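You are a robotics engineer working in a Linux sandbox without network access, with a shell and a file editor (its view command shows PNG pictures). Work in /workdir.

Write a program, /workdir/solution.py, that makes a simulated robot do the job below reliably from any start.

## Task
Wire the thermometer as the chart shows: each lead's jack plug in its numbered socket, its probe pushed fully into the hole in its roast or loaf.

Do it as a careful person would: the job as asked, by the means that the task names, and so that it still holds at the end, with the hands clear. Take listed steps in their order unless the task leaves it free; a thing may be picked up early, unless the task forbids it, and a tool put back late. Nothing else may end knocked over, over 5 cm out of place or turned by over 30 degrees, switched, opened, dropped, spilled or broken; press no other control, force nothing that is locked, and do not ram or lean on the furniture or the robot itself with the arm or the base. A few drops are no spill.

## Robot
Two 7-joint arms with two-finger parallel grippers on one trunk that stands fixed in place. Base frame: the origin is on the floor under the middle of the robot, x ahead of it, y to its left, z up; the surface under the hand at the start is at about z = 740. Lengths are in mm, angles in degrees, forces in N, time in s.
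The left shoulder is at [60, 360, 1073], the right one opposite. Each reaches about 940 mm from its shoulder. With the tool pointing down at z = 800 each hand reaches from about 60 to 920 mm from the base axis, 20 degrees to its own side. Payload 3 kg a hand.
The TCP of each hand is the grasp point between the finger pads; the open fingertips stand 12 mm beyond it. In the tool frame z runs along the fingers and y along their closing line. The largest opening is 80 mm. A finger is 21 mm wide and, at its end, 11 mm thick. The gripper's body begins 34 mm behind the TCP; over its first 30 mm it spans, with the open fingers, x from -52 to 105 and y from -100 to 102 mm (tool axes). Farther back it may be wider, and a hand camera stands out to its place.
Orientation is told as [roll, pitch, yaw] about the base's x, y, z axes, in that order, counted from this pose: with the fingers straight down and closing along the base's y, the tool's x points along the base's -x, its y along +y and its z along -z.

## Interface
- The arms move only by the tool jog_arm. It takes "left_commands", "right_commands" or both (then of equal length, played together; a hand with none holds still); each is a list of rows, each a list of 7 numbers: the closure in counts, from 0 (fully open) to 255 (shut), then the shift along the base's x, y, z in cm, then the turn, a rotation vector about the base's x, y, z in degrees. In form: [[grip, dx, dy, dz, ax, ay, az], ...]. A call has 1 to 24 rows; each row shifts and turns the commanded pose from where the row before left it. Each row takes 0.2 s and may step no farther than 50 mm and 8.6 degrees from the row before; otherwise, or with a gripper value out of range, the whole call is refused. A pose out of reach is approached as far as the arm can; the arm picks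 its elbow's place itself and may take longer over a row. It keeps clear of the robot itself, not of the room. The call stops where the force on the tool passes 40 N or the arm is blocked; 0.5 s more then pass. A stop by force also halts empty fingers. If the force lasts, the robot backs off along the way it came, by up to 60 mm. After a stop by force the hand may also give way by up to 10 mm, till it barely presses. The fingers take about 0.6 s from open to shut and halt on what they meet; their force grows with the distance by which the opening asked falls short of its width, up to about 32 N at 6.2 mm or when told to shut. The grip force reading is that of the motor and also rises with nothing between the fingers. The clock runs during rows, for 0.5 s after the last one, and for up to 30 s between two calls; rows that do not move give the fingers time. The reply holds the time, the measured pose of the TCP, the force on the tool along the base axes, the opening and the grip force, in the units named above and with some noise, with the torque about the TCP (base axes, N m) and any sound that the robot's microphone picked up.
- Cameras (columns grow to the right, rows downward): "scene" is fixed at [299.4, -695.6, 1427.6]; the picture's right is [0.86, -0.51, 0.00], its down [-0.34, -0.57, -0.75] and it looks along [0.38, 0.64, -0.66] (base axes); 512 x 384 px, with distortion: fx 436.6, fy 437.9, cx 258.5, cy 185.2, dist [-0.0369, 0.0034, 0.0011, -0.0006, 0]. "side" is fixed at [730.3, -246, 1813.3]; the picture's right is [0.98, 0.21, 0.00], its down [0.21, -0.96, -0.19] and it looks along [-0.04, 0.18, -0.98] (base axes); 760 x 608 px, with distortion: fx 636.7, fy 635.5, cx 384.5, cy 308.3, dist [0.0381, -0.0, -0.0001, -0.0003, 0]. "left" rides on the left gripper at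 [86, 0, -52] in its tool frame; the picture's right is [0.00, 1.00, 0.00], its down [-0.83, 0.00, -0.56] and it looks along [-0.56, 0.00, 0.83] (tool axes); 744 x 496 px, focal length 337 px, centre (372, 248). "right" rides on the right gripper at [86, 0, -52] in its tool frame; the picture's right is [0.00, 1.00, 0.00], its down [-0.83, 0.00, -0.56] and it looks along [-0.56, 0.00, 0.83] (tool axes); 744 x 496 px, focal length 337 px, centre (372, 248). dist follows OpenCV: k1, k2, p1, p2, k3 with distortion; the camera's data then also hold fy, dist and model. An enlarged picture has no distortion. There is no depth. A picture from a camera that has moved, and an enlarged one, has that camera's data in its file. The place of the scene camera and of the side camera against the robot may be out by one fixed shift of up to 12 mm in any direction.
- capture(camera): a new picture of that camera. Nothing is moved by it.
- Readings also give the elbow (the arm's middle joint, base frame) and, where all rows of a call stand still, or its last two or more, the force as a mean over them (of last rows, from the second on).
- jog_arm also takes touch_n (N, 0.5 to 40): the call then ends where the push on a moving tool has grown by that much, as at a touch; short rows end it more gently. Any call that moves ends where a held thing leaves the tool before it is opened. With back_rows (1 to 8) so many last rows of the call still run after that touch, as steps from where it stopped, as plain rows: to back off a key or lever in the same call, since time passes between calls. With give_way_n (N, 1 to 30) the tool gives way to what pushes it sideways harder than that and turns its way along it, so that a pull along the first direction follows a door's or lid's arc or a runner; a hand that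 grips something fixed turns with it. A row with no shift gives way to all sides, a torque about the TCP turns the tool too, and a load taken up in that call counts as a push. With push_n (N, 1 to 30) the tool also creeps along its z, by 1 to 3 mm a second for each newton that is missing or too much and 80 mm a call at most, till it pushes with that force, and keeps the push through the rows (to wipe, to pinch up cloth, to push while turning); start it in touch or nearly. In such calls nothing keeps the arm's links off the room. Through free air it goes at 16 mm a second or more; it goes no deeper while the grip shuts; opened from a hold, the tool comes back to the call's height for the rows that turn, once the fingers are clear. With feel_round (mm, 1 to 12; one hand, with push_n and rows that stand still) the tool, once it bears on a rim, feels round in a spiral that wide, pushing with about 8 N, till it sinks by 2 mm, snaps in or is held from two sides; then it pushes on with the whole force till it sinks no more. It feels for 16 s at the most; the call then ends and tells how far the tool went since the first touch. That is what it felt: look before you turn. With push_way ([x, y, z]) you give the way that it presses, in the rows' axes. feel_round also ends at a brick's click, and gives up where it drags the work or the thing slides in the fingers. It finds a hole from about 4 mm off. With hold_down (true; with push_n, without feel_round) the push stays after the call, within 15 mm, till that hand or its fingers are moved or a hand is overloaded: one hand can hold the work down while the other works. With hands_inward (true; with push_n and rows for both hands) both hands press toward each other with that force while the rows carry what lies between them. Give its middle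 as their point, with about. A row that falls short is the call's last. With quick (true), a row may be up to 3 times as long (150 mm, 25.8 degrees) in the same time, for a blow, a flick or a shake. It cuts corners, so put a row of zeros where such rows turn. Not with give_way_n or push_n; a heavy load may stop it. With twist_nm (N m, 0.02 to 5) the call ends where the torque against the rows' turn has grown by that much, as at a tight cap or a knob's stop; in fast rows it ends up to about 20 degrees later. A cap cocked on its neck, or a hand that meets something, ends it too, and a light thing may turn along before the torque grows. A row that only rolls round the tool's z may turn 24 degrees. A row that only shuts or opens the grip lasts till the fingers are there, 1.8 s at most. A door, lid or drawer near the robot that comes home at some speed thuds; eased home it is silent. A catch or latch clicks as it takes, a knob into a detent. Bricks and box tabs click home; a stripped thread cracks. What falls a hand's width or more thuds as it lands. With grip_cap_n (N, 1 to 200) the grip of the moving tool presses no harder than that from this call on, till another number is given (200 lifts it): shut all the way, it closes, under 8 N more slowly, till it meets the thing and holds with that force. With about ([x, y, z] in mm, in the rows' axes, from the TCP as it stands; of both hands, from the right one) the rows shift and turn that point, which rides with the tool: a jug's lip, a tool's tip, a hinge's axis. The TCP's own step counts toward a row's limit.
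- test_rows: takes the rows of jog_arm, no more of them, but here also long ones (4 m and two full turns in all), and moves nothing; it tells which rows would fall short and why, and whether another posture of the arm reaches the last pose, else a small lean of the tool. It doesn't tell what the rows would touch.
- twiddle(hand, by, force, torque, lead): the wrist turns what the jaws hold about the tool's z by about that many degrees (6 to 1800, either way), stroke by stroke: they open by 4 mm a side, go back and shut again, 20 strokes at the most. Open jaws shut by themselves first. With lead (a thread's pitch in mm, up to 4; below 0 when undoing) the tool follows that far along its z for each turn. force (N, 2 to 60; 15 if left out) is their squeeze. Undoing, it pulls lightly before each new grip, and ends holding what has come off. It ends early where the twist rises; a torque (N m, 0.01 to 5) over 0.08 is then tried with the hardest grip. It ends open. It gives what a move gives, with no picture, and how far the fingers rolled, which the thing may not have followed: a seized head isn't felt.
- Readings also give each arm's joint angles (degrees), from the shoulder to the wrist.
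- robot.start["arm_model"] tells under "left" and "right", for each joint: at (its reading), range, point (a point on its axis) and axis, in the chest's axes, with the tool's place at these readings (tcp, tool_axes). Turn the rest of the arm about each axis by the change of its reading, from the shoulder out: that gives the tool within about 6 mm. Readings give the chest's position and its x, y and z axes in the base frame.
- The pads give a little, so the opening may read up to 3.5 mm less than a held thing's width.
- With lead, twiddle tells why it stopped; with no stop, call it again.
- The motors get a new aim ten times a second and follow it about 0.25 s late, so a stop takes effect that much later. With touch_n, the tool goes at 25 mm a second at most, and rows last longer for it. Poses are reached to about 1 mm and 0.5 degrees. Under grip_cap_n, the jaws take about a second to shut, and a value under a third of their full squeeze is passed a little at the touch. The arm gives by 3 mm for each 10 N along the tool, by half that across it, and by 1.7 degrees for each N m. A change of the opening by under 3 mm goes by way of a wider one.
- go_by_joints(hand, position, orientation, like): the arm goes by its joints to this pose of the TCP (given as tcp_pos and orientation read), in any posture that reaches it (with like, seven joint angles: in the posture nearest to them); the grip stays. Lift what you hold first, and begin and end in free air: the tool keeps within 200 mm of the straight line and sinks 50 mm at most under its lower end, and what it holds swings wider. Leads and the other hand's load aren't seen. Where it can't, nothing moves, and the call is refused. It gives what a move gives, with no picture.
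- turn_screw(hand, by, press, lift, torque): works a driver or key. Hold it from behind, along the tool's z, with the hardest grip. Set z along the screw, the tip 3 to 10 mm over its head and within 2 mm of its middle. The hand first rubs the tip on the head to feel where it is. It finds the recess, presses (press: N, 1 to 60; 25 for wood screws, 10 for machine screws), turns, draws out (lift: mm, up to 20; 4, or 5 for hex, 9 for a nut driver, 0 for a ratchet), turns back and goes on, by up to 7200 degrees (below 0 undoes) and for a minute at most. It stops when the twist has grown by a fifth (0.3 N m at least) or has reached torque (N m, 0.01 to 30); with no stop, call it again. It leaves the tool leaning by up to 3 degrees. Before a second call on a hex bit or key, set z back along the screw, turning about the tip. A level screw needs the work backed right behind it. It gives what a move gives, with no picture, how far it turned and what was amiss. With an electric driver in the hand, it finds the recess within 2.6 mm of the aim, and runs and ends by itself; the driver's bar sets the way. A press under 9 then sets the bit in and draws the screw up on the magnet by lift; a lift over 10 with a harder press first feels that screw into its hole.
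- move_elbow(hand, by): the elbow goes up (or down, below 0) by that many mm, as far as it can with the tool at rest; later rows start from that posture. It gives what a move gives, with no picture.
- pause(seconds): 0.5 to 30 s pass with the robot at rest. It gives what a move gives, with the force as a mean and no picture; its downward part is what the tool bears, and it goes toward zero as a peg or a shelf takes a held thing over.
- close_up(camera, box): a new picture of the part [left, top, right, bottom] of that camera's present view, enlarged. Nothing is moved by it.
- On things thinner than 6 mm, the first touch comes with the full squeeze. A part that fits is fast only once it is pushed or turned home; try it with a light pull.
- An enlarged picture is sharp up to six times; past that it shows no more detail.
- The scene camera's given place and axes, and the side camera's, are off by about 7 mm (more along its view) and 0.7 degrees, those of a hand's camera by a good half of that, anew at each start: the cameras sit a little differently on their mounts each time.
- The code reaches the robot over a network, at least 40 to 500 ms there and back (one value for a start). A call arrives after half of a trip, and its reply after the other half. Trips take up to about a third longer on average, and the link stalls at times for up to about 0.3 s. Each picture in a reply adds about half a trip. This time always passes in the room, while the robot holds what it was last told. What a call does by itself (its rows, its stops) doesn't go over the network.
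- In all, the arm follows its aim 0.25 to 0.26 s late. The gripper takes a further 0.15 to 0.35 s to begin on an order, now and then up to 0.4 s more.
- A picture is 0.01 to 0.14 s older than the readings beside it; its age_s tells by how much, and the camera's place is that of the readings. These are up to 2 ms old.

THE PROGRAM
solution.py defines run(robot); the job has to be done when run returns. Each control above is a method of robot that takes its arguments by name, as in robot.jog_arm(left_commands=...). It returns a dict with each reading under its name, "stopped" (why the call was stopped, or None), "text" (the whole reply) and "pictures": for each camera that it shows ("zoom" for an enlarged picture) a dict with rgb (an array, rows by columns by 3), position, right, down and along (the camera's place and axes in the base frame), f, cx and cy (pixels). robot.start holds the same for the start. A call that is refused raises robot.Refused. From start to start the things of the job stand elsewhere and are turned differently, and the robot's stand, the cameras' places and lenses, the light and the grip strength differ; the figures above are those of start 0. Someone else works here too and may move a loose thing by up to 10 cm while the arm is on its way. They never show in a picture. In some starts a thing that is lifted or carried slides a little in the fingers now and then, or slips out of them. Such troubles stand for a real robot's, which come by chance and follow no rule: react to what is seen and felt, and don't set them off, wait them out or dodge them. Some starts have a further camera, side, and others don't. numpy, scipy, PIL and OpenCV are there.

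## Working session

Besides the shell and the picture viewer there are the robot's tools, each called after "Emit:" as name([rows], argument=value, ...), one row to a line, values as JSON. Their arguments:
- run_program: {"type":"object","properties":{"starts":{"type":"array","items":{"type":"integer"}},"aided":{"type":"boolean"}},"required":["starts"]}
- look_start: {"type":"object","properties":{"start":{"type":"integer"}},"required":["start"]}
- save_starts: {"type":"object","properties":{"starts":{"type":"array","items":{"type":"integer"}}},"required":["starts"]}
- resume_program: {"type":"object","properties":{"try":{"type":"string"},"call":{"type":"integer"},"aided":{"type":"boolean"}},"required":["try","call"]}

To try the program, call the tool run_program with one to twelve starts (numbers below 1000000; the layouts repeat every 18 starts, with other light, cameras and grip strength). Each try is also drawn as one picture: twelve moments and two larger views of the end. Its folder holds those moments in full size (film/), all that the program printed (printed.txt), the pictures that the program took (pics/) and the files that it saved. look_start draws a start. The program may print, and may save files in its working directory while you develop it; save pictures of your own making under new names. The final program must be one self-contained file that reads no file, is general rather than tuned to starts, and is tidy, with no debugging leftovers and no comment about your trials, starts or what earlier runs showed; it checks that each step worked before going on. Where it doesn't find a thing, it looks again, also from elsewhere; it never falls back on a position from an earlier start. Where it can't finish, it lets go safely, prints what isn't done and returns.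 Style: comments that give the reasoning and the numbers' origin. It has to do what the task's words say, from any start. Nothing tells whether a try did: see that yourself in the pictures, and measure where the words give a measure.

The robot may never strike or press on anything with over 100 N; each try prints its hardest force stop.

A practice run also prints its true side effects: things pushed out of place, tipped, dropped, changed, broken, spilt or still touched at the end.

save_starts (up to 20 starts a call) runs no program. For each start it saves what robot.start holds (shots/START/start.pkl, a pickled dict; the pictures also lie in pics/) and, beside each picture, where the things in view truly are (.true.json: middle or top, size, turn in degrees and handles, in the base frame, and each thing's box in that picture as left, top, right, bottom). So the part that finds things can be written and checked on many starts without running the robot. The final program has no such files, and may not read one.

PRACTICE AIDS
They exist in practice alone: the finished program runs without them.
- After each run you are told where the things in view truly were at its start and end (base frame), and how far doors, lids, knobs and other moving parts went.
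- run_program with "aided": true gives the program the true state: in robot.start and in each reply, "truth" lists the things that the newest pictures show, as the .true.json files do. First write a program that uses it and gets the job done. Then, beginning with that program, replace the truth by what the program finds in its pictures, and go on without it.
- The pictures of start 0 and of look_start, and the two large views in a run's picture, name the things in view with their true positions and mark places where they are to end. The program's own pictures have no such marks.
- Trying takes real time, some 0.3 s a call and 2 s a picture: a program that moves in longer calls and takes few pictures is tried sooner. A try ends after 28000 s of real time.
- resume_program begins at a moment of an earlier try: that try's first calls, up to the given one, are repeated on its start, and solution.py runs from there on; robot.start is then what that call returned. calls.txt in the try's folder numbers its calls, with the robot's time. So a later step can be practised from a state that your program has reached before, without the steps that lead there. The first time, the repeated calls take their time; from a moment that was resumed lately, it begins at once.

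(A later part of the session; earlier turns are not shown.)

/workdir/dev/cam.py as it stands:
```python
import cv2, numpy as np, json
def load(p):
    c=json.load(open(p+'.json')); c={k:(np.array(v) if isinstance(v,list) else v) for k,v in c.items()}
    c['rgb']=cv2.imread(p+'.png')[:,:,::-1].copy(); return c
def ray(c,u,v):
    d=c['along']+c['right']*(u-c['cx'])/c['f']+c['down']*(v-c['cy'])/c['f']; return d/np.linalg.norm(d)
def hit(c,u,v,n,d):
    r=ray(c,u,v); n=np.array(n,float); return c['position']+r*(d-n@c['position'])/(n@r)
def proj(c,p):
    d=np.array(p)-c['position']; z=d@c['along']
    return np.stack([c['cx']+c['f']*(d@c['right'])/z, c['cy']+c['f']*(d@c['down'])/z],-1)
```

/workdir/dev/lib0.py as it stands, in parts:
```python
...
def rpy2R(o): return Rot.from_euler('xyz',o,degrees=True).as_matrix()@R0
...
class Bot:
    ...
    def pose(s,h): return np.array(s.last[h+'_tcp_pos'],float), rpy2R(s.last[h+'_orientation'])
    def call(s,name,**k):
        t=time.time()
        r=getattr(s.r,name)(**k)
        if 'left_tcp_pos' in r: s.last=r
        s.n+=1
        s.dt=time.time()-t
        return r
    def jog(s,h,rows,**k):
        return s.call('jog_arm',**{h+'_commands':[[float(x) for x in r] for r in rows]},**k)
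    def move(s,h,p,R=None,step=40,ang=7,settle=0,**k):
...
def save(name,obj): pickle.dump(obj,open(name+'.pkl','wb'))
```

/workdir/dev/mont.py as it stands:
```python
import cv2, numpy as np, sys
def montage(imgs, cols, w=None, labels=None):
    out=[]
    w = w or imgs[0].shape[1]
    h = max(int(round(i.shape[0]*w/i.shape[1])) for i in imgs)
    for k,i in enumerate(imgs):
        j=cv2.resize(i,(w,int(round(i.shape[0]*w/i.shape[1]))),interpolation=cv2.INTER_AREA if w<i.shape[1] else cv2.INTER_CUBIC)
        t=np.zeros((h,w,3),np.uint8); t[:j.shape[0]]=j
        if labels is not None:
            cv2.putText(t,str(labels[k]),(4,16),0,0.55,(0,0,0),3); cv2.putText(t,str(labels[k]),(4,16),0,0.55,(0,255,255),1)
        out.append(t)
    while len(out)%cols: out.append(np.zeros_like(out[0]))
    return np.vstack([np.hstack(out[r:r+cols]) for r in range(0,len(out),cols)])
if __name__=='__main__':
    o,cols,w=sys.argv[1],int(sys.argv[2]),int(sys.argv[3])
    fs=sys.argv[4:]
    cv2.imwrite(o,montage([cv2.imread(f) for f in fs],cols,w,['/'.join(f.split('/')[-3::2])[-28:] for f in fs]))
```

View /workdir/view/a.png

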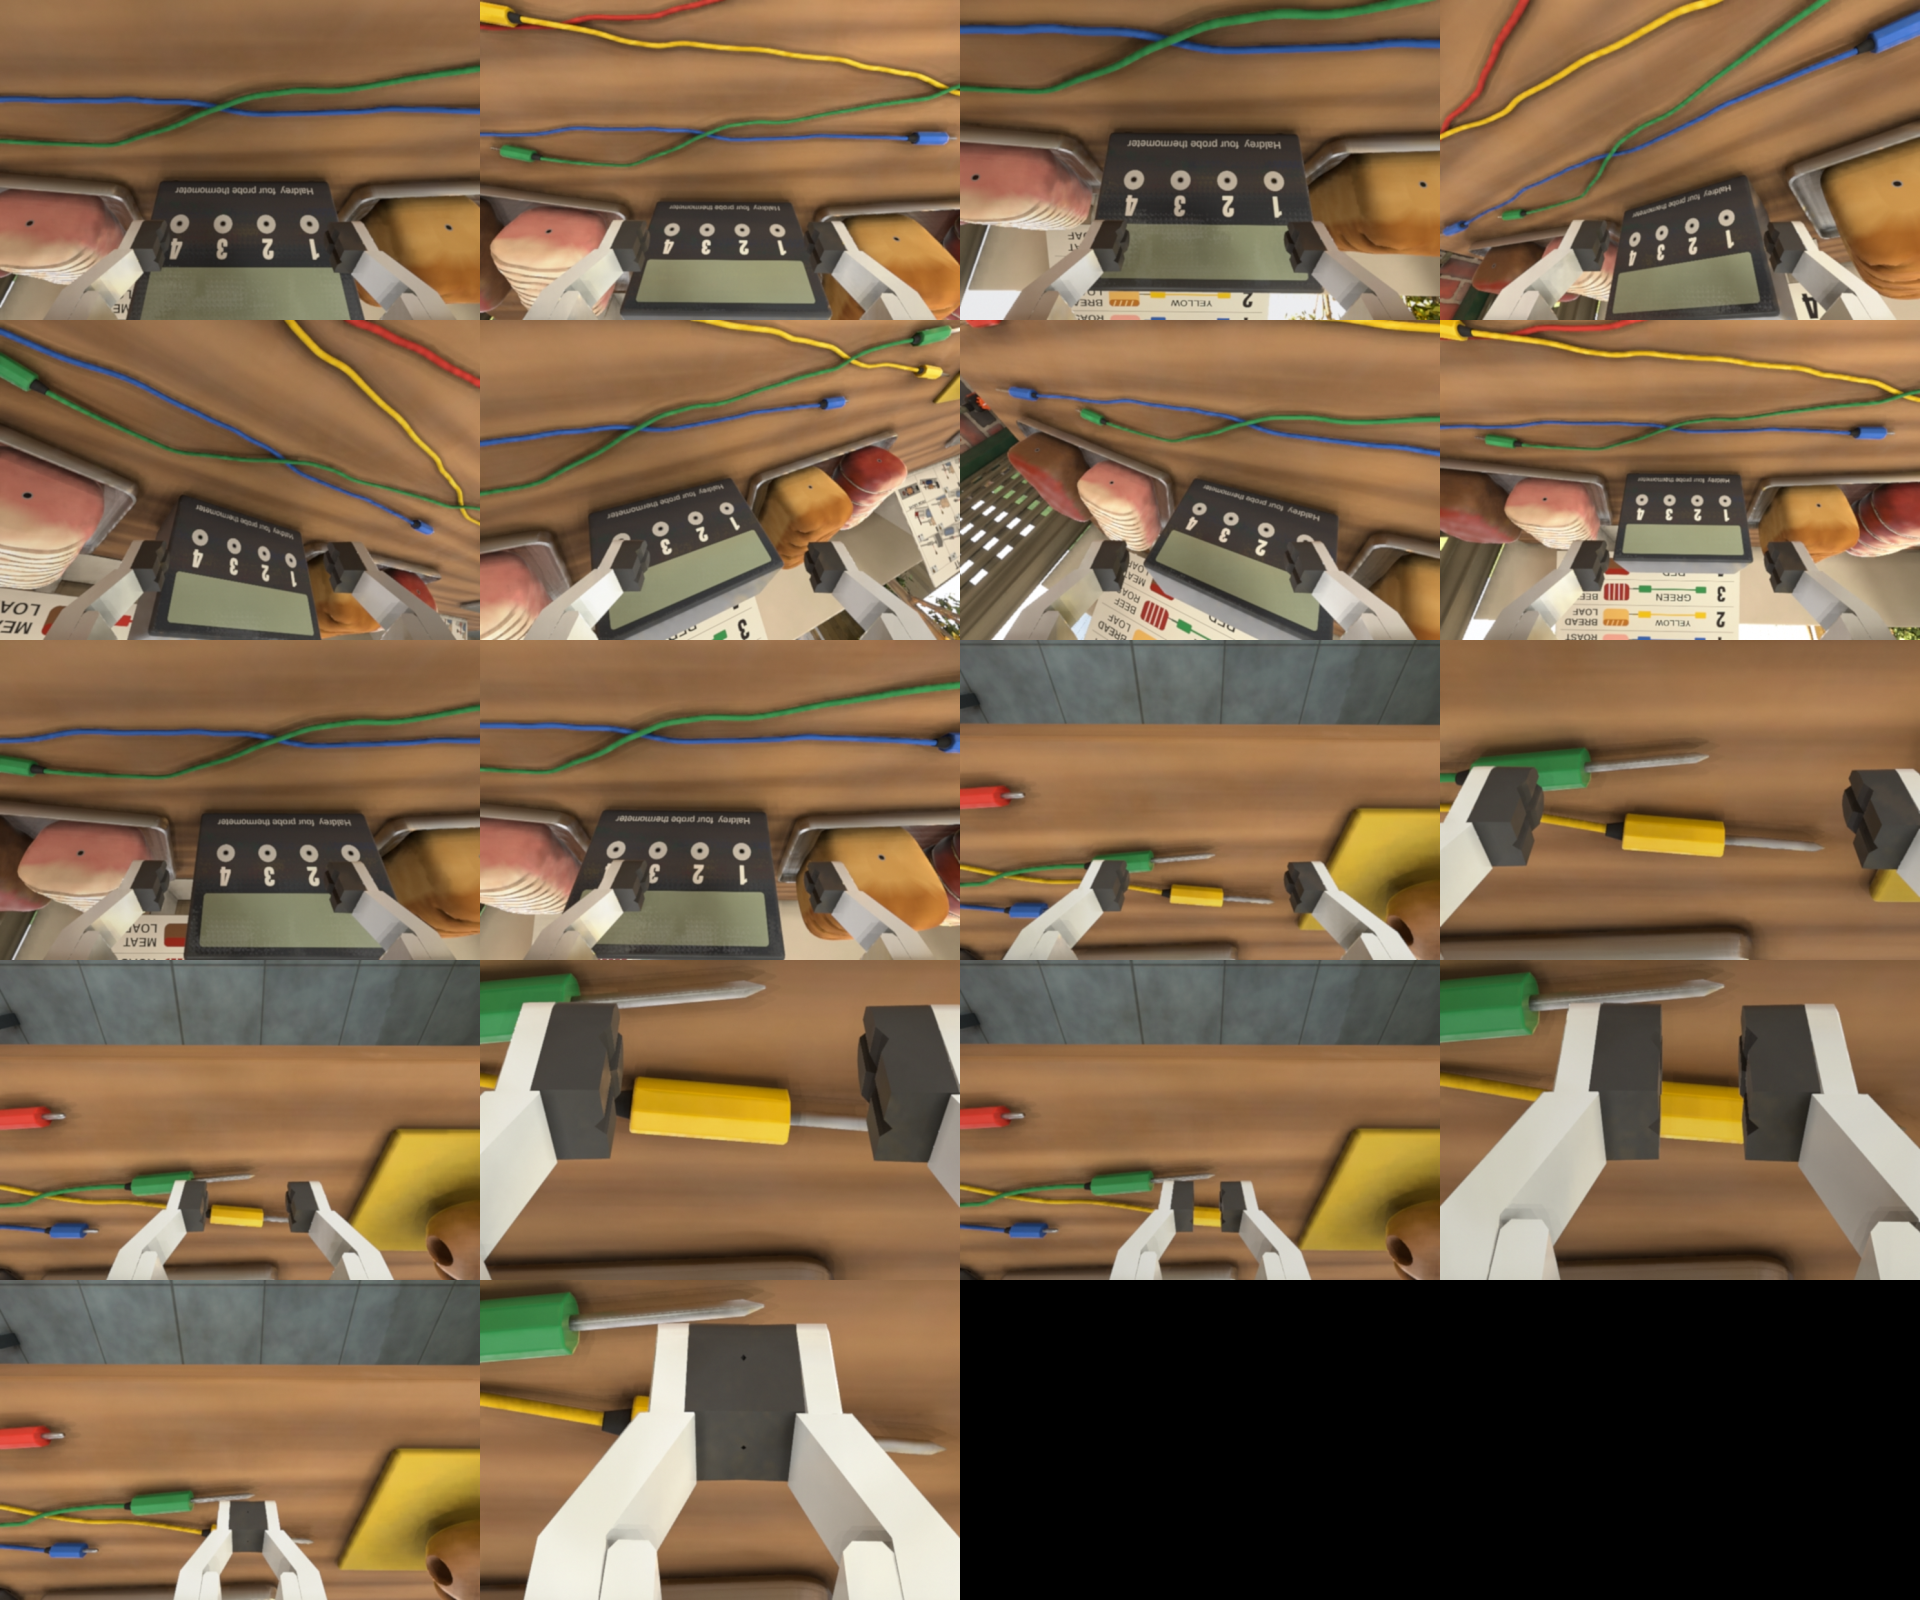

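```bash
cd /workdir; cat > dev/ba.py <<'E'
import pickle,sys,cv2,numpy as np
sys.path.insert(0,'dev')
from cam import *
from scipy.spatial.transform import Rotation as Rot
from scipy.optimize import least_squares
np.set_printoptions(precision=2,suppress=True,linewidth=150)
L=pickle.load(open(sys.argv[1],'rb'))
def rings(rgb):
    g=cv2.cvtColor(rgb,cv2.COLOR_RGB2GRAY)
    out=[]
    m=(g>120).astype(np.uint8)
    cs,hi=cv2.findContours(m,cv2.RETR_CCOMP,cv2.CHAIN_APPROX_NONE)
    for c,h in zip(cs,hi[0]):
        if h[3]<0 and h[2]>=0 and 20<len(c)<200:
            (x,y),(a,b),t=cv2.fitEllipse(c)
            if abs(cv2.contourArea(c)/(np.pi*a*b/4)-1)<0.02:
                mm=np.zeros_like(m); cv2.ellipse(mm,((x,y),(a+5,b+5),t),1,-1)
                mi=np.zeros_like(m); cv2.ellipse(mi,((x,y),(a*.7,b*.7),t),1,-1)
                hi_=np.percentile(g[mm>0],80); lo=np.percentile(g[mm>0],10)
                w=np.clip((g-lo)/(hi_-lo),0,1); w=np.clip((w-.3)/.4,0,1); w[mi>0]=1; w*=mm
                M=cv2.moments(w); out.append((M['m10']/M['m00'],M['m01']/M['m00'],a,b))
    return np.array(out)
for h in ('left','right'):
    X0=np.array([[763,-40+y,785] for y in (54,18,-18,-54)],float)
    obs=[]
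    for l in L:
        if l['h']!=h or l['tag']!='ba': continue
        c=l['pic']; r=rings(c['rgb']); p,R=l['pose']
        C=np.stack([c['right'],c['down'],c['along']],1)
        for i,u in enumerate(proj(c,X0)):
            d=np.linalg.norm(r[:,:2]-u,axis=1)
            if d.min()<18: obs.append((c,C,i,r[d.argmin(),:2],R))
    print(R.T@(c['position']-p),(R.T@C).round(4))
    def res(x):
        X=x[6:18].reshape(4,3); o=[]
        for c,C,i,u,R in obs:
            Cc=C@Rot.from_rotvec(x[3:6]/57.3).as_matrix(); pc=c['position']+R@x[:3]
            d=Cc.T@(X[i]-pc); o+=list(np.array([c['cx'],c['cy']])-.5+c['f']*x[18]*d[:2]/d[2]-u)
        return np.r_[o,(x[18]-1)*W]
    for W in (1e5,1):
        s=least_squares(res,np.r_[np.zeros(6),X0.ravel(),1],loss='soft_l1',f_scale=.5)
        print(h,len(obs),'rms',np.sqrt(np.mean(s.fun**2)).round(3),s.x[:6],s.x[18].round(4)); print(s.x[6:18].reshape(4,3).ravel())
        print('  sd',np.sqrt(np.diag(np.linalg.inv(s.jac.T@s.jac))*np.mean(s.fun**2))[:9])
E
python3 dev/ba.py runs/003_start0/log.pkl
```

```text
[ 86.03   0.71 -51.14] [[ 0.   -0.83 -0.56]
 [ 1.    0.   -0.  ]
 [ 0.   -0.56  0.83]]
left 37 rms 0.665 [ 1.61 -2.42 -8.16  0.22 -0.15 -0.4 ] 1.0
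[764.99  18.44 788.86 765.19 -19.5  788.68 765.5  -57.53 788.52 765.81 -95.67 788.41]
  sd [1.28 1.11 0.91 0.23 0.2  0.2  0.6  0.73 0.82]
left 37 rms 0.662 [ 2.08 -2.41 -8.65  0.17 -0.15 -0.4 ] 1.0034
[765.02  18.42 788.89 765.2  -19.51 788.72 765.51 -57.53 788.56 765.82 -95.66 788.45]
  sd [3.18 1.1  3.14 0.36 0.2  0.2  0.63 0.73 0.84]
[ 86.48  -0.25 -50.58] [[-0.   -0.83 -0.56]
 [ 1.   -0.   -0.  ]
 [-0.   -0.56  0.83]]
right 36 rms 0.891 [ 1.1  -5.17 -7.41  0.49 -0.17 -0.63] 1.0
[ 765.2    14.39  786.1   764.97  -24.09  786.81  764.7   -62.52  787.53  764.2  -100.62  788.4 ]
  sd [2.   1.85 1.06 0.32 0.25 0.4  1.02 1.34 1.2 ]
right 36 rms 0.892 [ 0.69 -5.15 -6.89  0.51 -0.17 -0.63] 0.9968
[ 765.19   14.4   786.07  764.96  -24.08  786.77  764.7   -62.52  787.48  764.17 -100.63  788.37]
  sd [3.85 1.83 4.3  0.38 0.24 0.4  1.02 1.35 1.23]
```

```bash
cd /workdir; python3 - <<'E'
import pickle,numpy as np
from scipy.spatial.transform import Rotation as Rot
np.set_printoptions(precision=2,suppress=True,linewidth=150)
L=pickle.load(open('runs/003_start0/log.pkl','rb'))
C0=np.array([[0,1,0],[-.8274,0,-.5616],[-.5616,0,.8274]]).T
for l in L:
    c=l['pic'];p,R=l['pose'];C=np.stack([c['right'],c['down'],c['along']],1)
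    if l['box'] is None: print(l['h'],p,R.T@(c['position']-p),c['position']-p-R@[86,0,-52],np.degrees(Rot.from_matrix(R.T@C@C0.T).as_rotvec()),c['age_s'])
E
cat >> dev/ba.py <<'E'
    r=s.fun[:-1].reshape(-1,2); last=None
    for (c,C,i,u,R),e in zip(obs,r):
        if c is not last: print(); last=c
        print(e,end=' ')
    print()
E
python3 dev/ba.py runs/003_start0/log.pkl | grep "^\[ *-\?[0-9]\.[0-9]* *-\?[0-9]\.[0-9 ]*\]"
```

```text
left [680.1 -40.4 828.7] [ 86.08  -0.76 -50.76] [ 0.36 -0.76 -1.19] [-0.06 -0.01 -0.  ] 0.074
left [659.7 -41.7 881.1] [ 86.9    0.56 -52.7 ] [-0.9   0.56  0.7 ] [ 0.1   0.08 -0.17] 0.094
left [702.1 -38.5 838.4] [ 86.71  -0.3  -53.44] [-1.4  -0.29  0.78] [-0.21  0.08 -0.06] 0.092
left [659.5  27.6 849.6] [ 86.94   1.57 -51.56] [ 0.1   1.76 -0.66] [-0.11 -0.08 -0.11] 0.076
left [ 660.3 -106.8  850.3] [ 87.48  -1.11 -52.69] [-0.84 -1.76  0.29] [-0.06 -0.05  0.05] 0.081
left [660.5 -42.2 879.8] [ 87.7    0.74 -51.66] [-1.65  0.81 -0.43] [-0.13  0.07  0.09] 0.099
left [657.9 -39.  878.9] [ 85.9    0.42 -52.72] [-0.03  0.69  0.49] [ 0.1  -0.03 -0.  ] 0.091
left [600.2 -38.9 901.8] [ 87.03  -0.6  -51.78] [-0.84 -0.6  -0.63] [-0.05 -0.01 -0.05] 0.1
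left [678.4 -81.1 839.7] [ 85.89   1.25 -51.15] [ 0.4   1.26 -0.75] [ 0.01 -0.11 -0.07] 0.087
left [681.4   0.2 841.1] [ 86.03   0.71 -51.14] [ 0.26  0.71 -0.82] [ 0.11 -0.09 -0.01] 0.074
left [561.5 328.9 796.9] [ 87.21   0.66 -51.65] [-1.21  0.66 -0.35] [ 0.09 -0.02  0.09] 0.105
left [558.8 328.7 796.7] [ 86.31  -0.24 -52.65] [-0.31 -0.24  0.65] [-0.01 -0.06  0.18] 0.081
left [559.1 329.  796.8] [ 86.31  -0.14 -52.65] [-0.31 -0.14  0.65] [-0.01 -0.06  0.19] 0.081
left [559.1 329.  796.8] [ 86.21  -0.14 -52.65] [-0.21 -0.14  0.65] [-0.01 -0.06  0.19] 0.097
right [680.7 -39.8 829.8] [ 87.24  -0.13 -50.73] [-0.74 -0.13 -1.62] [0.04 0.03 0.11] 0.076
right [661.1 -41.1 880.1] [ 86.13   0.22 -51.85] [-0.13  0.22 -0.15] [-0.03  0.11  0.01] 0.102
right [700.1 -38.8 839.4] [ 86.27  -0.52 -52.47] [-0.48 -0.52  0.23] [-0.03 -0.18 -0.08] 0.077
right [660.3  29.9 849.9] [ 85.59   1.3  -52.24] [0.94 0.97 0.34] [ 0.09 -0.14  0.06] 0.084
right [ 659.2 -111.1  849.1] [ 84.58   0.3  -49.37] [ 1.64  1.27 -2.17] [ 0.   -0.04 -0.02] 0.099
right [659.8 -41.3 880.9] [ 86.02   1.53 -51.79] [-0.15  1.47  0.44] [-0.09 -0.1   0.02] 0.074
right [660.9 -37.  878.7] [ 84.95  -0.5  -51.95] [ 0.97 -0.48  0.43] [ 0.01 -0.1   0.04] 0.08
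right [600.6 -41.4 901.3] [ 85.33   0.14 -51.39] [ 0.87  0.13 -0.26] [-0.1   0.05 -0.07] 0.089
right [679.8 -79.4 839.3] [ 86.98   0.5  -51.66] [-0.8   0.5  -0.65] [-0.03 -0.09  0.2 ] 0.076
right [680.4   1.3 840.9] [ 86.48  -0.25 -50.58] [ 0.03 -0.26 -1.49] [-0.01 -0.02  0.02] 0.087
right [ 559.9 -329.6  800.7] [ 87.6   -1.12 -51.6 ] [-1.6  -1.11 -0.4 ] [ 0.13 -0.17 -0.02] 0.095
right [ 560.3 -329.9  800.6] [ 87.7  -0.5 -51.7] [-1.7  -0.49 -0.3 ] [ 0.02 -0.14  0.01] 0.101
right [ 560.3 -329.9  800.6] [ 87.6  -0.5 -51.7] [-1.6  -0.49 -0.3 ] [ 0.02 -0.14  0.01] 0.073
right [ 560.3 -329.9  800.6] [ 87.6  -0.5 -51.7] [-1.6  -0.49 -0.3 ] [ 0.02 -0.14  0.01] 0.103
[0.95 1.03] [0.84 0.87] [0.56 0.88] [0.63 0.87] 
[ 0.   -0.15] [ 0.09 -0.32] [ 0.13 -0.35] [ 0.22 -0.32] 
[-0.9  -1.84] [-0.69 -2.05] [-0.63 -2.14] [-0.45 -2.26] 
[-0.09  0.25] [-0.19  0.19] [-0.25  0.27] [-0.27  0.34] 
[-0.01  0.18] [0.04 0.09] [0.03 0.1 ] [0.07 0.17] 
[0.14 0.37] [0.24 0.17] [0.29 0.15] 
[-0.04  0.21] [-0.06  0.29] [-0.07  0.42] 
[-0.4  -0.76] [-0.24 -0.84] [-0.21 -0.89] [-0.22 -0.88] 
[-0.35  0.35] [-0.52  0.35] [-0.76  0.48] 
[ 0.41 -0.18] [ 0.49 -0.27] [ 0.66 -0.36] [ 0.81 -0.31] 
[0.49 0.64] [0.63 0.88] [0.49 1.21] [0.65 1.53] 
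[-1.61 -0.2 ] [-1.33 -0.39] [-1.26 -0.54] [-1.14 -0.63] 
[-1.03 -2.66] [-0.26 -2.41] [ 0.34 -2.13] [ 1.09 -1.8 ] 
[ 0.24 -1.42] [ 0.24 -1.06] [ 0.   -0.75] [-0.33 -0.34] 
[0.62 0.32] [0.41 0.25] [0.06 0.09] [-0.05  0.08] 
[-0.05  0.25] [0.08 0.14] [-0.02 -0.01] 
[ 0.21 -0.62] [ 0.1 -0.4] [ 0.1  -0.15] 
[0.15 0.06] [0.12 0.05] [0.04 0.11] [0.1 0.2] 
[-2.02  0.81] [-1.88  1.04] [-1.63  1.47] 
[-0.04  0.37] [0.05 0.53] [0.05 0.6 ] 
```

```bash
cd /workdir; sed -i '/r=s.fun\[:-1\]/,$d' dev/ba.py; python3 - <<'E'
s=open('dev/ba.py').read()
s=s.replace("        for i,u in enumerate(proj(c,X0)):","""        C0=np.array([[0,1,0],[-.8274,0,-.5616],[-.5616,0,.8274]]).T; k=float(sys.argv[2])
        c['position']=c['position']*(1-k)+k*(p+R@[86,0,-52]); C=Rot.from_matrix(C*(1-k)+k*R@C0).as_matrix()
        for i,u in enumerate(proj(c,X0)):""").replace("    print(R.T@(c['position']-p),(R.T@C).round(4))\n","").replace("(1e5,1)","(1e5,)")
open('dev/ba.py','w').write(s)
E
for k in -0.5 0 0.5 1 1.5; do echo k $k; python3 dev/ba.py runs/003_start0/log.pkl $k; done
```

```text
k -0.5
left 37 rms 0.996 [-0.18 -1.54 -8.06  0.06 -0.1  -0.33] 1.0
[766.12  19.64 790.07 766.52 -18.2  789.82 767.   -56.23 789.52 767.44 -94.43 789.33]
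  sd [1.93 1.5  1.37 0.33 0.27 0.26 1.02 1.07 1.32]
right 36 rms 1.358 [-0.08 -6.16 -9.62  0.68 -0.45 -0.83] 1.0
[ 765.99   12.6   786.88  765.44  -25.96  788.02  764.77  -64.39  789.21  763.82 -102.26  790.65]
  sd [3.56 3.53 1.94 0.6  0.45 0.76 1.6  2.46 2.06]
k 0
left 37 rms 0.663 [ 1.65 -2.43 -8.16  0.21 -0.15 -0.4 ] 1.0
[764.99  18.44 788.85 765.19 -19.5  788.67 765.5  -57.54 788.5  765.81 -95.69 788.4 ]
  sd [1.28 1.1  0.9  0.23 0.19 0.2  0.6  0.73 0.82]
right 36 rms 0.893 [ 1.13 -5.19 -7.42  0.48 -0.17 -0.64] 1.0
[ 765.2    14.37  786.09  764.96  -24.11  786.81  764.7   -62.55  787.52  764.2  -100.65  788.4 ]
  sd [2.   1.85 1.06 0.32 0.25 0.4  1.02 1.34 1.21]
k 0.5
left 37 rms 0.539 [ 4.23 -3.95 -8.3   0.37  0.04 -0.38] 1.0
[763.49  17.67 787.38 763.6  -20.47 787.2  763.91 -58.64 787.03 764.09 -96.92 786.91]
  sd [1.   0.91 0.63 0.16 0.17 0.16 0.48 0.68 0.67]
right 36 rms 0.59 [ 2.01 -4.81 -4.97  0.17  0.18 -0.35] 1.0
[764.54  15.58 785.93 764.29 -22.74 786.19 764.5  -61.02 786.36 764.57 -99.24 786.7 ]
  sd [1.2  0.91 0.64 0.17 0.14 0.21 0.76 0.73 0.81]
k 1
left 37 rms 0.752 [ 5.74 -5.22 -8.41  0.59  0.13 -0.37] 1.0
[762.29  16.42 786.18 762.2  -21.75 786.1  762.4  -59.93 786.01 762.38 -98.19 785.96]
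  sd [1.31 1.58 0.81 0.18 0.31 0.26 0.75 1.16 0.99]
right 36 rms 0.767 [ 2.74 -3.24 -2.83 -0.01  0.47 -0.09] 1.0
[763.97  17.88 785.25 764.01 -20.3  785.17 764.57 -58.47 785.   765.02 -96.68 784.92]
  sd [1.27 1.22 0.99 0.22 0.19 0.23 0.93 1.08 1.09]
k 1.5
left 37 rms 1.118 [ 6.02 -6.62 -8.54  0.9   0.23 -0.33] 1.0
[761.29  14.83 785.47 761.07 -23.25 785.37 761.01 -61.28 785.4  760.68 -99.38 785.44]
  sd [2.26 2.95 1.29 0.26 0.55 0.43 1.39 2.06 1.74]
right 36 rms 1.231 [ 2.66 -2.04 -1.29  0.04  0.74  0.12] 1.0
[763.33  19.62 784.59 763.76 -18.36 784.21 764.74 -56.39 783.69 765.34 -94.58 783.29]
  sd [2.32 2.37 1.79 0.39 0.34 0.39 1.89 2.16 1.99]
```

```bash
cd /workdir; cat > dev/e3.py <<'E'
def run(robot):
    b=Bot(robot); log=[]; h='left'
    cmd=np.zeros(3)
    def snap(tag):
        r=b.call('close_up',camera=h,box=[200,290,544,440])
        p=list(r['pictures'].values())[0]
        log.append(dict(tag=tag,h=h,pic=p,pose=b.pose(h),cmd=cmd.copy(),q=b.last['left_joint angles']))
    b.move('right',[500,-450,1000])
    b.move(h,[650,-40,900],rpy2R([0,-20,0]))
    b.move(h,[690,-40,815],rpy2R([0,-20,0]),settle=3)
    snap('0')
    seq=[[0,.5,0]]*6+[[0,-.5,0]]*6+[[0,0,.5]]*4+[[0,0,-.5]]*4+[[0,2,0],[0,-2,0]]*3+[[4,0,0]]*6+[[-24,0,0],[24,0,0]]*3+[[-24,0,0]]
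    for d in seq:
        cmd+=d
        b.jog(h,[[0,d[0]/10,d[1]/10,d[2]/10,0,0,0],[0]*7]); snap(str(d))
    for i in range(3):
        b.call('pause',seconds=3); snap('pause')
    save('log',log)
E
cat dev/lib0.py dev/e3.py > solution.py
```

```text
(no output)
```

Emit:
run_program(starts=[0])

```text
start 0: the program ran to its end; ended at 61 s after 88 calls; force stops 0; side effects: none; picture: runs/004_start0/film.png
truly, at the start (base frame, mm): blue probe lead middle [671.0, -105.0, 742.0]; blue jack plug middle [672.0, 166.0, 746.0], turned -179.0 degrees; blue probe middle [675.0, -400.0, 747.0], turned -1.0 degrees; yellow probe lead middle [606.0, 49.0, 743.0]; yellow jack plug middle [569.0, -219.0, 746.0], turned -103.0 degrees; yellow probe middle [647.0, 342.0, 747.0], turned -9.0 degrees; green probe lead middle [662.0, -2.0, 744.0]; green jack plug middle [693.0, -263.0, 746.0], turned 169.0 degrees; green probe middle [599.0, 286.0, 747.0], turned 3.0 degrees; red probe lead middle [565.0, -77.0, 742.0]; red jack plug middle [543.0, 194.0, 746.0], turned -174.0 degrees; red probe middle [588.0, -372.0, 747.0], turned 4.0 degrees; pork roast middle [854.0, -252.0, 782.0], turned -101.0 degrees; meat loaf middle [830.0, -390.0, 780.0], turned -101.0 degrees; roasting tin middle [843.0, -321.0, 749.0], turned -101.0 degrees; grey thermometer middle [813.0, -40.0, 804.0], turned -90.0 degrees
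truly, at the end (base frame, mm): blue probe lead middle [671.0, -105.0, 742.0]; blue jack plug middle [672.0, 166.0, 746.0], turned -179.0 degrees; blue probe middle [675.0, -400.0, 747.0], turned -1.0 degrees; yellow probe lead middle [606.0, 49.0, 743.0]; yellow jack plug middle [569.0, -219.0, 746.0], turned -103.0 degrees; yellow probe middle [647.0, 342.0, 747.0], turned -9.0 degrees; green probe lead middle [662.0, -2.0, 744.0]; green jack plug middle [693.0, -263.0, 746.0], turned 169.0 degrees; green probe middle [599.0, 286.0, 747.0], turned 3.0 degrees; red probe lead middle [565.0, -77.0, 742.0]; red jack plug middle [543.0, 194.0, 746.0], turned -174.0 degrees; red probe middle [588.0, -372.0, 747.0], turned 4.0 degrees; grey thermometer middle [813.0, -40.0, 804.0], turned -90.0 degrees; bread loaf middle [868.0, 164.0, 794.0], turned -84.0 degrees; pork roast middle [854.0, -252.0, 782.0], turned -101.0 degrees; roasting tin middle [858.0, 233.0, 749.0], turned -84.0 degrees
move right [ 500 -450 1000] err [-0.4 -0.6  2.1] [ 0.1 -0.1  0. ] F [0.6, 1.0, 0.0] stop None t 1.8 pics [] dt 1.0
move left [650 -40 900] err [ 0.5 -3.4  0.7] [0.1 0.3 0.2] F [0.5, 0.8, 0.9] stop None t 4.0 pics [] dt 1.1
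move left [690 -40 815] err [ 0.2 -0.3 -1. ] [-0.4  0.  -0.2] F [-0.6, 0.6, 0.1] stop None t 5.8 pics [] dt 1.1
```

```bash
cd /workdir; cat > dev/wander.py <<'E'
import pickle,sys,cv2,numpy as np,glob
sys.path.insert(0,'dev')
from cam import *
np.set_printoptions(precision=2,suppress=True,linewidth=170,floatmode='fixed',sign=' ')
exec(open('dev/ba.py').read().split("L=pickle.load(open(sys.argv[1],'rb'))")[1].split("for h in")[0].replace('20<len(c)<200','80<len(c)<400'))
L=pickle.load(open(sorted(glob.glob('runs/*/log.pkl'))[-1],'rb'))
c0=L[0]['pic'];C=np.stack([c0['right'],c0['down'],c0['along']],1)
r0=rings(c0['rgb']); r0=r0[np.argsort(r0[:,0])]; print(r0)
from scipy.optimize import least_squares
P0=None; out=[]
for l in L:
    c=l['pic']; r=rings(c['rgb']); r=r[np.argsort(np.abs(r[:,0]-372))[:2]]; r=r[np.argsort(r[:,0])]
    X=np.array([[0,-19,0],[0,19,0.]])
    def res(p):
        d=(X-p)@C; return (np.array([c['cx'],c['cy']])+c['f']*d[:,:2]/d[:,2:]-r[:,:2]).ravel()
    p=least_squares(res,[-170,0,40]).x
    tip=l['pose'][0]+l['pose'][1]@[-69,0,35]; cm=c['position']+np.stack([c['right'],c['down'],c['along']],1)@C.T@[170,0,-40]
    out.append(np.r_[l['cmd'],p,tip,cm])
out=np.array(out); out[:,3:6]-=out[:,:3]; out[:,6:9]-=out[:,:3]; out[:,9:]-=out[:,:3]; out[:,3:]-=out[:,3:].mean(0)
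for l,o in zip(L,out): print('%-14s'%l['tag'],o[:3],'vis',o[3:6],'read',o[6:9],'cam',o[9:],l['q'])
print(out.std(0)); print((out[:,3:6]-out[:,6:9]).std(0),(out[:,3:6]-out[:,9:]).std(0))
E
python3 dev/wander.py
```

```text
[[ 308.99  263.53   66.36   71.29]
 [ 467.40  265.43   66.85   72.81]
 [ 624.73  267.08   60.73   76.65]]
0              [ 0.00  0.00  0.00] vis [-1.44 -2.47 -0.29] read [-0.02 -2.82  0.73] cam [-1.70 -1.98  0.28] [32.1, 48.0, 0.9, 90.7, -25.5, 26.2, 53.8]
[0, 0.5, 0]    [ 0.00  0.50  0.00] vis [-0.90 -2.10  0.80] read [-0.82 -0.52  0.23] cam [-1.16 -2.19  1.26] [31.9, 47.9, 0.9, 90.8, -25.5, 26.2, 53.7]
[0, 0.5, 0]    [ 0.00  1.00  0.00] vis [-0.36 -1.72  0.74] read [-0.02 -2.32  0.83] cam [ 0.24 -2.28  1.49] [31.8, 47.9, 0.9, 90.8, -25.5, 26.2, 53.6]
[0, 0.5, 0]    [ 0.00  1.50  0.00] vis [-0.84 -0.51  0.51] read [-0.02 -0.92  0.93] cam [-1.05 -0.53  0.92] [31.8, 47.7, 0.9, 91.2, -25.5, 26.0, 53.6]
[0, 0.5, 0]    [ 0.00  2.00  0.00] vis [-0.26 -0.20  0.62] read [-0.92 -1.72  0.73] cam [-0.48 -0.56  0.88] [31.7, 47.7, 0.9, 91.2, -25.5, 26.0, 53.5]
[0, 0.5, 0]    [ 0.00  2.50  0.00] vis [-0.25 -0.67  0.61] read [-0.92 -2.22  0.73] cam [-0.46 -1.07  0.88] [31.7, 47.7, 0.9, 91.2, -25.5, 26.0, 53.5]
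[0, 0.5, 0]    [ 0.00  3.00  0.00] vis [-0.36  0.52  0.65] read [-0.32  2.08  1.53] cam [-0.66 -0.16 -0.08] [31.6, 47.5, 0.9, 91.5, -25.5, 25.8, 53.4]
[0, -0.5, 0]   [ 0.00  2.50  0.00] vis [-0.37  1.00  0.61] read [-0.32  2.58  1.43] cam [-0.67  0.24 -0.10] [31.6, 47.5, 0.9, 91.5, -25.5, 25.8, 53.4]
[0, -0.5, 0]   [ 0.00  2.00  0.00] vis [ 0.52  1.01 -0.38] read [ 0.78  1.18 -0.77] cam [-0.09  1.18  0.05] [31.6, 47.8, 0.9, 91.2, -25.5, 25.9, 53.4]
[0, -0.5, 0]   [ 0.00  1.50  0.00] vis [-0.02  0.69 -0.32] read [ 0.98  0.98 -0.77] cam [ 0.45  0.77 -0.16] [31.7, 47.8, 0.9, 91.2, -25.5, 25.9, 53.5]
[0, -0.5, 0]   [ 0.00  1.00  0.00] vis [-0.04  1.19 -0.35] read [ 0.88  1.48 -0.77] cam [ 0.35  1.27 -0.18] [31.7, 47.8, 0.9, 91.2, -25.5, 25.9, 53.5]
[0, -0.5, 0]   [ 0.00  0.50  0.00] vis [ 0.30  0.32 -0.38] read [ 0.88 -1.02 -0.37] cam [-0.09  0.49 -0.29] [31.7, 47.9, 0.9, 90.9, -25.5, 26.0, 53.5]
[0, -0.5, 0]   [ 0.00  0.00  0.00] vis [-0.24 -0.01 -0.28] read [-0.02  0.38  0.03] cam [-0.57  0.01 -1.13] [31.8, 47.9, 0.9, 90.8, -25.5, 26.1, 53.6]
[0, 0, 0.5]    [ 0.00  0.00  0.50] vis [-0.22  0.05  0.25] read [-0.12 -0.72  0.03] cam [-0.20  0.21  0.33] [31.8, 47.8, 0.9, 90.9, -25.4, 26.1, 53.5]
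[0, 0, 0.5]    [ 0.00  0.00  1.00] vis [-0.23  0.04 -0.32] read [-0.12 -0.72 -0.47] cam [-0.20  0.21 -0.27] [31.8, 47.8, 0.9, 90.9, -25.4, 26.1, 53.5]
[0, 0, 0.5]    [ 0.00  0.00  1.50] vis [-0.20  0.08  0.22] read [-1.02 -0.72 -0.77] cam [ 0.29  0.57  0.41] [31.8, 47.7, 0.9, 90.9, -25.4, 26.2, 53.5]
[0, 0, 0.5]    [ 0.00  0.00  2.00] vis [-0.20  0.07 -0.32] read [-1.12 -0.72 -1.27] cam [ 0.29  0.57 -0.19] [31.8, 47.7, 0.9, 90.9, -25.4, 26.2, 53.5]
[0, 0, -0.5]   [ 0.00  0.00  1.50] vis [-0.19  0.08  0.19] read [-1.02 -0.72 -0.77] cam [ 0.29  0.57  0.31] [31.8, 47.7, 0.9, 90.9, -25.4, 26.2, 53.5]
[0, 0, -0.5]   [ 0.00  0.00  1.00] vis [-0.18  0.17 -0.48] read [ 0.28  0.48 -0.27] cam [-0.68 -0.87  0.22] [31.8, 47.8, 0.9, 90.9, -25.4, 26.2, 53.5]
[0, 0, -0.5]   [ 0.00  0.00  0.50] vis [-0.13  0.11  0.23] read [ 0.28  0.48  0.33] cam [-0.67 -0.98  0.85] [31.8, 47.8, 0.9, 90.9, -25.4, 26.1, 53.5]
[0, 0, -0.5]   [ 0.00  0.00  0.00] vis [-0.09  0.16 -0.36] read [-1.12  0.78 -0.67] cam [ 0.06  0.83 -0.04] [31.8, 47.9, 0.9, 90.8, -25.5, 26.1, 53.5]
[0, 2, 0]      [ 0.00  2.00  0.00] vis [ 0.63 -0.59  0.13] read [ 0.78 -0.12 -0.57] cam [ 1.35 -1.02 -1.26] [31.7, 47.9, 0.9, 90.9, -25.4, 26.0, 53.4]
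[0, -2, 0]     [ 0.00  0.00  0.00] vis [ 0.12  0.54  0.17] read [-0.32 -0.42  0.23] cam [-0.59  0.08 -0.91] [31.8, 47.9, 0.9, 90.9, -25.4, 26.1, 53.5]
[0, 2, 0]      [ 0.00  2.00  0.00] vis [-0.21 -0.05  0.17] read [-1.02 -0.42 -0.17] cam [ 0.26  1.34  0.36] [31.7, 47.7, 0.8, 91.2, -25.5, 25.9, 53.5]
[0, -2, 0]     [ 0.00  0.00  0.00] vis [ 0.10  0.55  0.16] read [ 0.78  0.28 -0.07] cam [-0.15  1.01  0.04] [31.8, 47.9, 0.9, 90.9, -25.4, 26.1, 53.5]
[0, 2, 0]      [ 0.00  2.00  0.00] vis [-0.22  0.00  0.20] read [-0.82  0.58  0.53] cam [-0.79 -0.48  0.59] [31.7, 47.7, 0.8, 91.2, -25.5, 25.9, 53.4]
[0, -2, 0]     [ 0.00  0.00  0.00] vis [-0.07  0.25  0.13] read [-0.52  0.28  0.93] cam [-0.49  0.90  0.39] [31.8, 47.9, 0.8, 90.9, -25.4, 26.1, 53.5]
[4, 0, 0]      [ 4.00  0.00  0.00] vis [-0.47  0.46  0.04] read [-1.02  0.68 -0.47] cam [-1.11  1.16  0.11] [31.6, 48.3, 1.0, 90.1, -25.2, 26.4, 53.1]
[4, 0, 0]      [ 8.00  0.00  0.00] vis [ 0.22  0.08  0.56] read [ 0.28  1.28 -0.57] cam [-0.03 -0.70  1.40] [31.3, 48.9, 1.2, 88.9, -25.0, 26.9, 52.5]
[4, 0, 0]      [ 12.00   0.00   0.00] vis [-0.24  0.43  0.26] read [-0.42  0.48  0.13] cam [ 0.58 -0.23  0.58] [31.1, 49.4, 1.3, 88.1, -24.8, 27.3, 52.1]
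[4, 0, 0]      [ 16.00   0.00   0.00] vis [-0.13  0.06 -0.61] read [-0.12  0.38  0.23] cam [-0.58  0.38 -1.97] [30.9, 50.0, 1.4, 86.9, -24.6, 27.7, 51.7]
[4, 0, 0]      [ 20.00   0.00   0.00] vis [ 0.20  0.98 -0.64] read [-0.22  1.18  0.03] cam [ 0.46  1.46 -0.28] [30.6, 50.6, 1.6, 86.0, -24.4, 28.1, 51.2]
[4, 0, 0]      [ 24.00   0.00   0.00] vis [ 0.45 -0.13  0.33] read [ 0.28 -0.12  0.83] cam [ 0.16  0.64 -0.14] [30.4, 51.2, 1.8, 84.8, -24.1, 28.6, 50.7]
[-24, 0, 0]    [ 0.00  0.00  0.00] vis [ 0.38 -0.16  0.74] read [ 0.58  0.08  0.03] cam [ 0.18  0.19  0.32] [32.0, 47.9, 0.7, 90.8, -25.2, 26.1, 53.4]
[24, 0, 0]     [ 24.00   0.00   0.00] vis [ 0.29  0.65  0.49] read [-0.32  0.38  0.73] cam [ 1.02  0.29  0.91] [30.4, 51.1, 1.6, 84.9, -23.9, 28.6, 50.6]
[-24, 0, 0]    [ 0.00  0.00  0.00] vis [-0.10 -0.50  0.66] read [ 0.48 -0.82 -0.67] cam [-0.06 -1.57 -0.58] [32.2, 47.8, 0.5, 90.9, -25.0, 26.0, 53.3]
[24, 0, 0]     [ 24.00   0.00   0.00] vis [ 0.03  0.18 -0.84] read [-0.02  0.61  0.03] cam [-0.76 -0.01 -1.10] [30.6, 51.2, 1.5, 84.8, -23.7, 28.5, 50.5]
[-24, 0, 0]    [ 0.00  0.00  0.00] vis [-0.68 -0.09  0.16] read [-1.11  0.11  0.47] cam [-2.10 -0.28  0.73] [32.3, 47.8, 0.3, 91.0, -24.9, 25.9, 53.2]
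[24, 0, 0]     [ 24.00   0.00   0.00] vis [ 0.11 -0.77 -1.30] read [-0.61 -1.29 -0.83] cam [ 0.47  0.31  0.22] [30.8, 51.3, 1.3, 84.7, -23.5, 28.5, 50.5]
[-24, 0, 0]    [ 0.00  0.00  0.00] vis [ 1.33  0.03 -0.52] read [ 1.79  0.31 -0.33] cam [ 2.22  0.07 -1.17] [32.3, 48.1, 0.3, 90.6, -24.6, 26.0, 52.9]
pause          [ 0.00  0.00  0.00] vis [ 1.31  0.08 -0.75] read [ 1.79  0.41 -0.43] cam [ 2.21  0.04 -1.23] [32.3, 48.1, 0.3, 90.5, -24.5, 26.0, 52.9]
pause          [ 0.00  0.00  0.00] vis [ 1.31  0.07 -0.74] read [ 1.79  0.41 -0.43] cam [ 2.21  0.04 -1.23] [32.3, 48.1, 0.3, 90.5, -24.5, 26.0, 52.9]
pause          [ 0.00  0.00  0.00] vis [ 1.31  0.08 -0.75] read [ 1.79  0.41 -0.43] cam [ 2.21  0.04 -1.23] [32.3, 48.1, 0.3, 90.5, -24.5, 26.0, 52.9]
[ 7.80  0.90  0.47  0.56  0.72  0.52  0.84  1.09  0.66  0.96  0.91  0.80]
[ 0.58  0.73  0.59] [ 0.55  0.57  0.62]
```

```bash
cd /workdir; cat > dev/lib0.py <<'E'
import numpy as np, cv2, pickle, time
from scipy.spatial.transform import Rotation as Rot
np.set_printoptions(precision=1,suppress=True,linewidth=170)
R0=np.diag([-1.,1.,-1.])
def rpy2R(o): return Rot.from_euler('xyz',o,degrees=True).as_matrix()@R0
def R2rpy(R): return Rot.from_matrix(R@R0).as_euler('xyz',degrees=True)
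class Bot:
    def __init__(s,robot):
        s.r=robot; s.last=robot.start; s.n=0; s.log=[]
        s.grip={h:(255 if s.last[h+'_finger_force']>5 else int(round(255*(1-s.last[h+'_gripper_width']/80)))) for h in ('left','right')}
        s.cmd={h:s.pose(h) for h in ('left','right')}
    def pose(s,h): return np.array(s.last[h+'_tcp_pos'],float), rpy2R(s.last[h+'_orientation'])
    def call(s,name,**k):
        r=getattr(s.r,name)(**k)
        if 'left_tcp_pos' in r: s.last=r
        s.n+=1
        return r
    def T(s): return {t['name']:t for t in s.last['truth']}
    def show(s,h,t=''):
        r=s.last
        print(s.n,t,h,r[h+'_tcp_pos'],r[h+'_orientation'],'F',r[h+'_wrist_force'],'w',r[h+'_gripper_width'],r[h+'_finger_force'],(r['stopped'] or '')[:200],{k:v for k,v in r.items() if not k.startswith(('left','right','chest')) and k not in ('text','truth','pictures','stopped','time')} or '')
    def jog(s,h,rows,**k):
        return s.call('jog_arm',**{h+'_commands':[[float(x) for x in r] for r in rows]},**k)
    def move(s,h,p,R=None,step=40,ang=7,settle=0,**k):
        p0,Ra=s.cmd[h]
        if R is None: R=Ra
        d=np.array(p,float)-p0; rv=np.degrees(Rot.from_matrix(R@Ra.T).as_rotvec())
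        n=int(max(1,np.ceil(np.linalg.norm(d)/step),np.ceil(np.linalg.norm(rv)/ang)))
        rows=[[s.grip[h],*(d/n/10),*(rv/n)]]*n+[[s.grip[h],0,0,0,0,0,0]]*settle
        for i in range(0,len(rows),24):
            r=s.jog(h,rows[i:i+24],**k)
            if r['stopped']: break
        s.cmd[h]=(np.array(p,float),R)
        if r['stopped'] or 'push_n' in k: s.cmd[h]=s.pose(h)
        s.show(h,'move %s'%np.array(p,float))
        return r
    def rel(s,h,d,**k): return s.move(h,s.cmd[h][0]+d,**k)
    def setgrip(s,h,g,**k):
        s.grip[h]=g
        r=s.jog(h,[[g,0,0,0,0,0,0]]*2,**k)
        s.show(h,'grip')
        return r
    def snap(s,h,tag='',box=None):
        r=s.call('capture',camera=h) if box is None else s.call('close_up',camera=h,box=box)
        p=list(r['pictures'].values())[0]
        hh=h if h in s.cmd else 'left'
        s.log.append(dict(tag=tag,h=h,pic=p,pose=s.pose(hh),w=s.last[hh+'_gripper_width'],box=box,truth=r.get('truth')))
        return p
    def end(s,c,kind):
        T=s.T(); t=T[c+' '+kind]; cen=np.array(t['centre']); co=np.array(T[c+' probe lead']['corners'])
        e=co[np.argmin(np.linalg.norm(co-cen,axis=1))]; d=cen-e; 
        return cen,np.degrees(np.arctan2(d[1],d[0]))
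def save(name,obj): pickle.dump(obj,open(name+'.pkl','wb'))
E
cat > dev/e4.py <<'E'
def run(robot):
    b=Bot(robot); h='left'; TH=20
    Z=[250,300,494,463]
    b.move('right',[500,-450,1000])
    c,yaw=b.end('red','jack plug'); print(c,yaw)
    u=np.array([np.cos(np.radians(yaw)),np.sin(np.radians(yaw)),0])
    R=rpy2R([0,-TH,yaw])
    g=c-u*6; 
    tcp=g-u*3; tcp[2]=756
    b.grip[h]=170
    b.move(h,tcp+[0,0,100],R)
    b.move(h,tcp+[0,0,20],R); b.snap(h,'above',Z)
    b.move(h,tcp+[0,0,-6],R,touch_n=3,step=3)
    b.rel(h,[0,0,.7]); b.snap(h,'down',Z)
    b.setgrip(h,255); b.snap(h,'grip',Z)
    b.rel(h,[0,0,60]); b.snap(h,'lift',Z)
    b.move(h,[640,-97,830],rpy2R([0,-TH,0])); b.snap(h,'carry'); b.snap(h,'carry',Z)
    b.move(h,[700,-97,795]); b.snap(h,'pre',Z);b.snap('side','pre',[330,250,530,410])
    b.move(h,[720,-97,795]); b.snap(h,'pre',Z)
    b.move(h,[750,-97,795],touch_n=3,step=3); b.snap(h,'touch',Z); b.snap('scene','touch',[250,120,330,180])
    r=b.jog(h,[[255,0,0,0,0,0,0]]*5,push_n=15,feel_round=4,push_way=[1,0,0]); print(r['text']); b.cmd[h]=b.pose(h)
    b.snap(h,'in',Z); b.snap('scene','in',[250,120,330,180]); print(b.T()['red jack plug'],b.T()['grey thermometer'])
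    b.setgrip(h,180)
    b.rel(h,[-20,0,40]); b.snap(h,'after');b.snap(h,'after',[250,200,494,363]); print(b.T()['red jack plug'],b.T()['grey thermometer'])
    b.move(h,[520,400,1000]); b.snap('side','end'); b.snap('scene','end')
    save('log',b.log)
E
cat > dev/showlog.py <<'E'
import pickle,sys,cv2,glob
sys.path.insert(0,'/workdir/dev')
from mont import montage
f=sorted(glob.glob('/workdir/runs/*/log.pkl'))[-1] if len(sys.argv)<2 or sys.argv[1]=='-' else sys.argv[1]
L=pickle.load(open(f,'rb'))
idx=eval(sys.argv[2]) if len(sys.argv)>2 else range(len(L))
cols=int(sys.argv[3]) if len(sys.argv)>3 else 4
cv2.imwrite('/workdir/view/a.png',montage([L[i]['pic']['rgb'][:,:,::-1] for i in idx],cols,min(744,1800//cols),['%d %s'%(i,L[i]['tag']) for i in idx]))
E
cat dev/lib0.py dev/e4.py > solution.py
```

```text
(no output)
```

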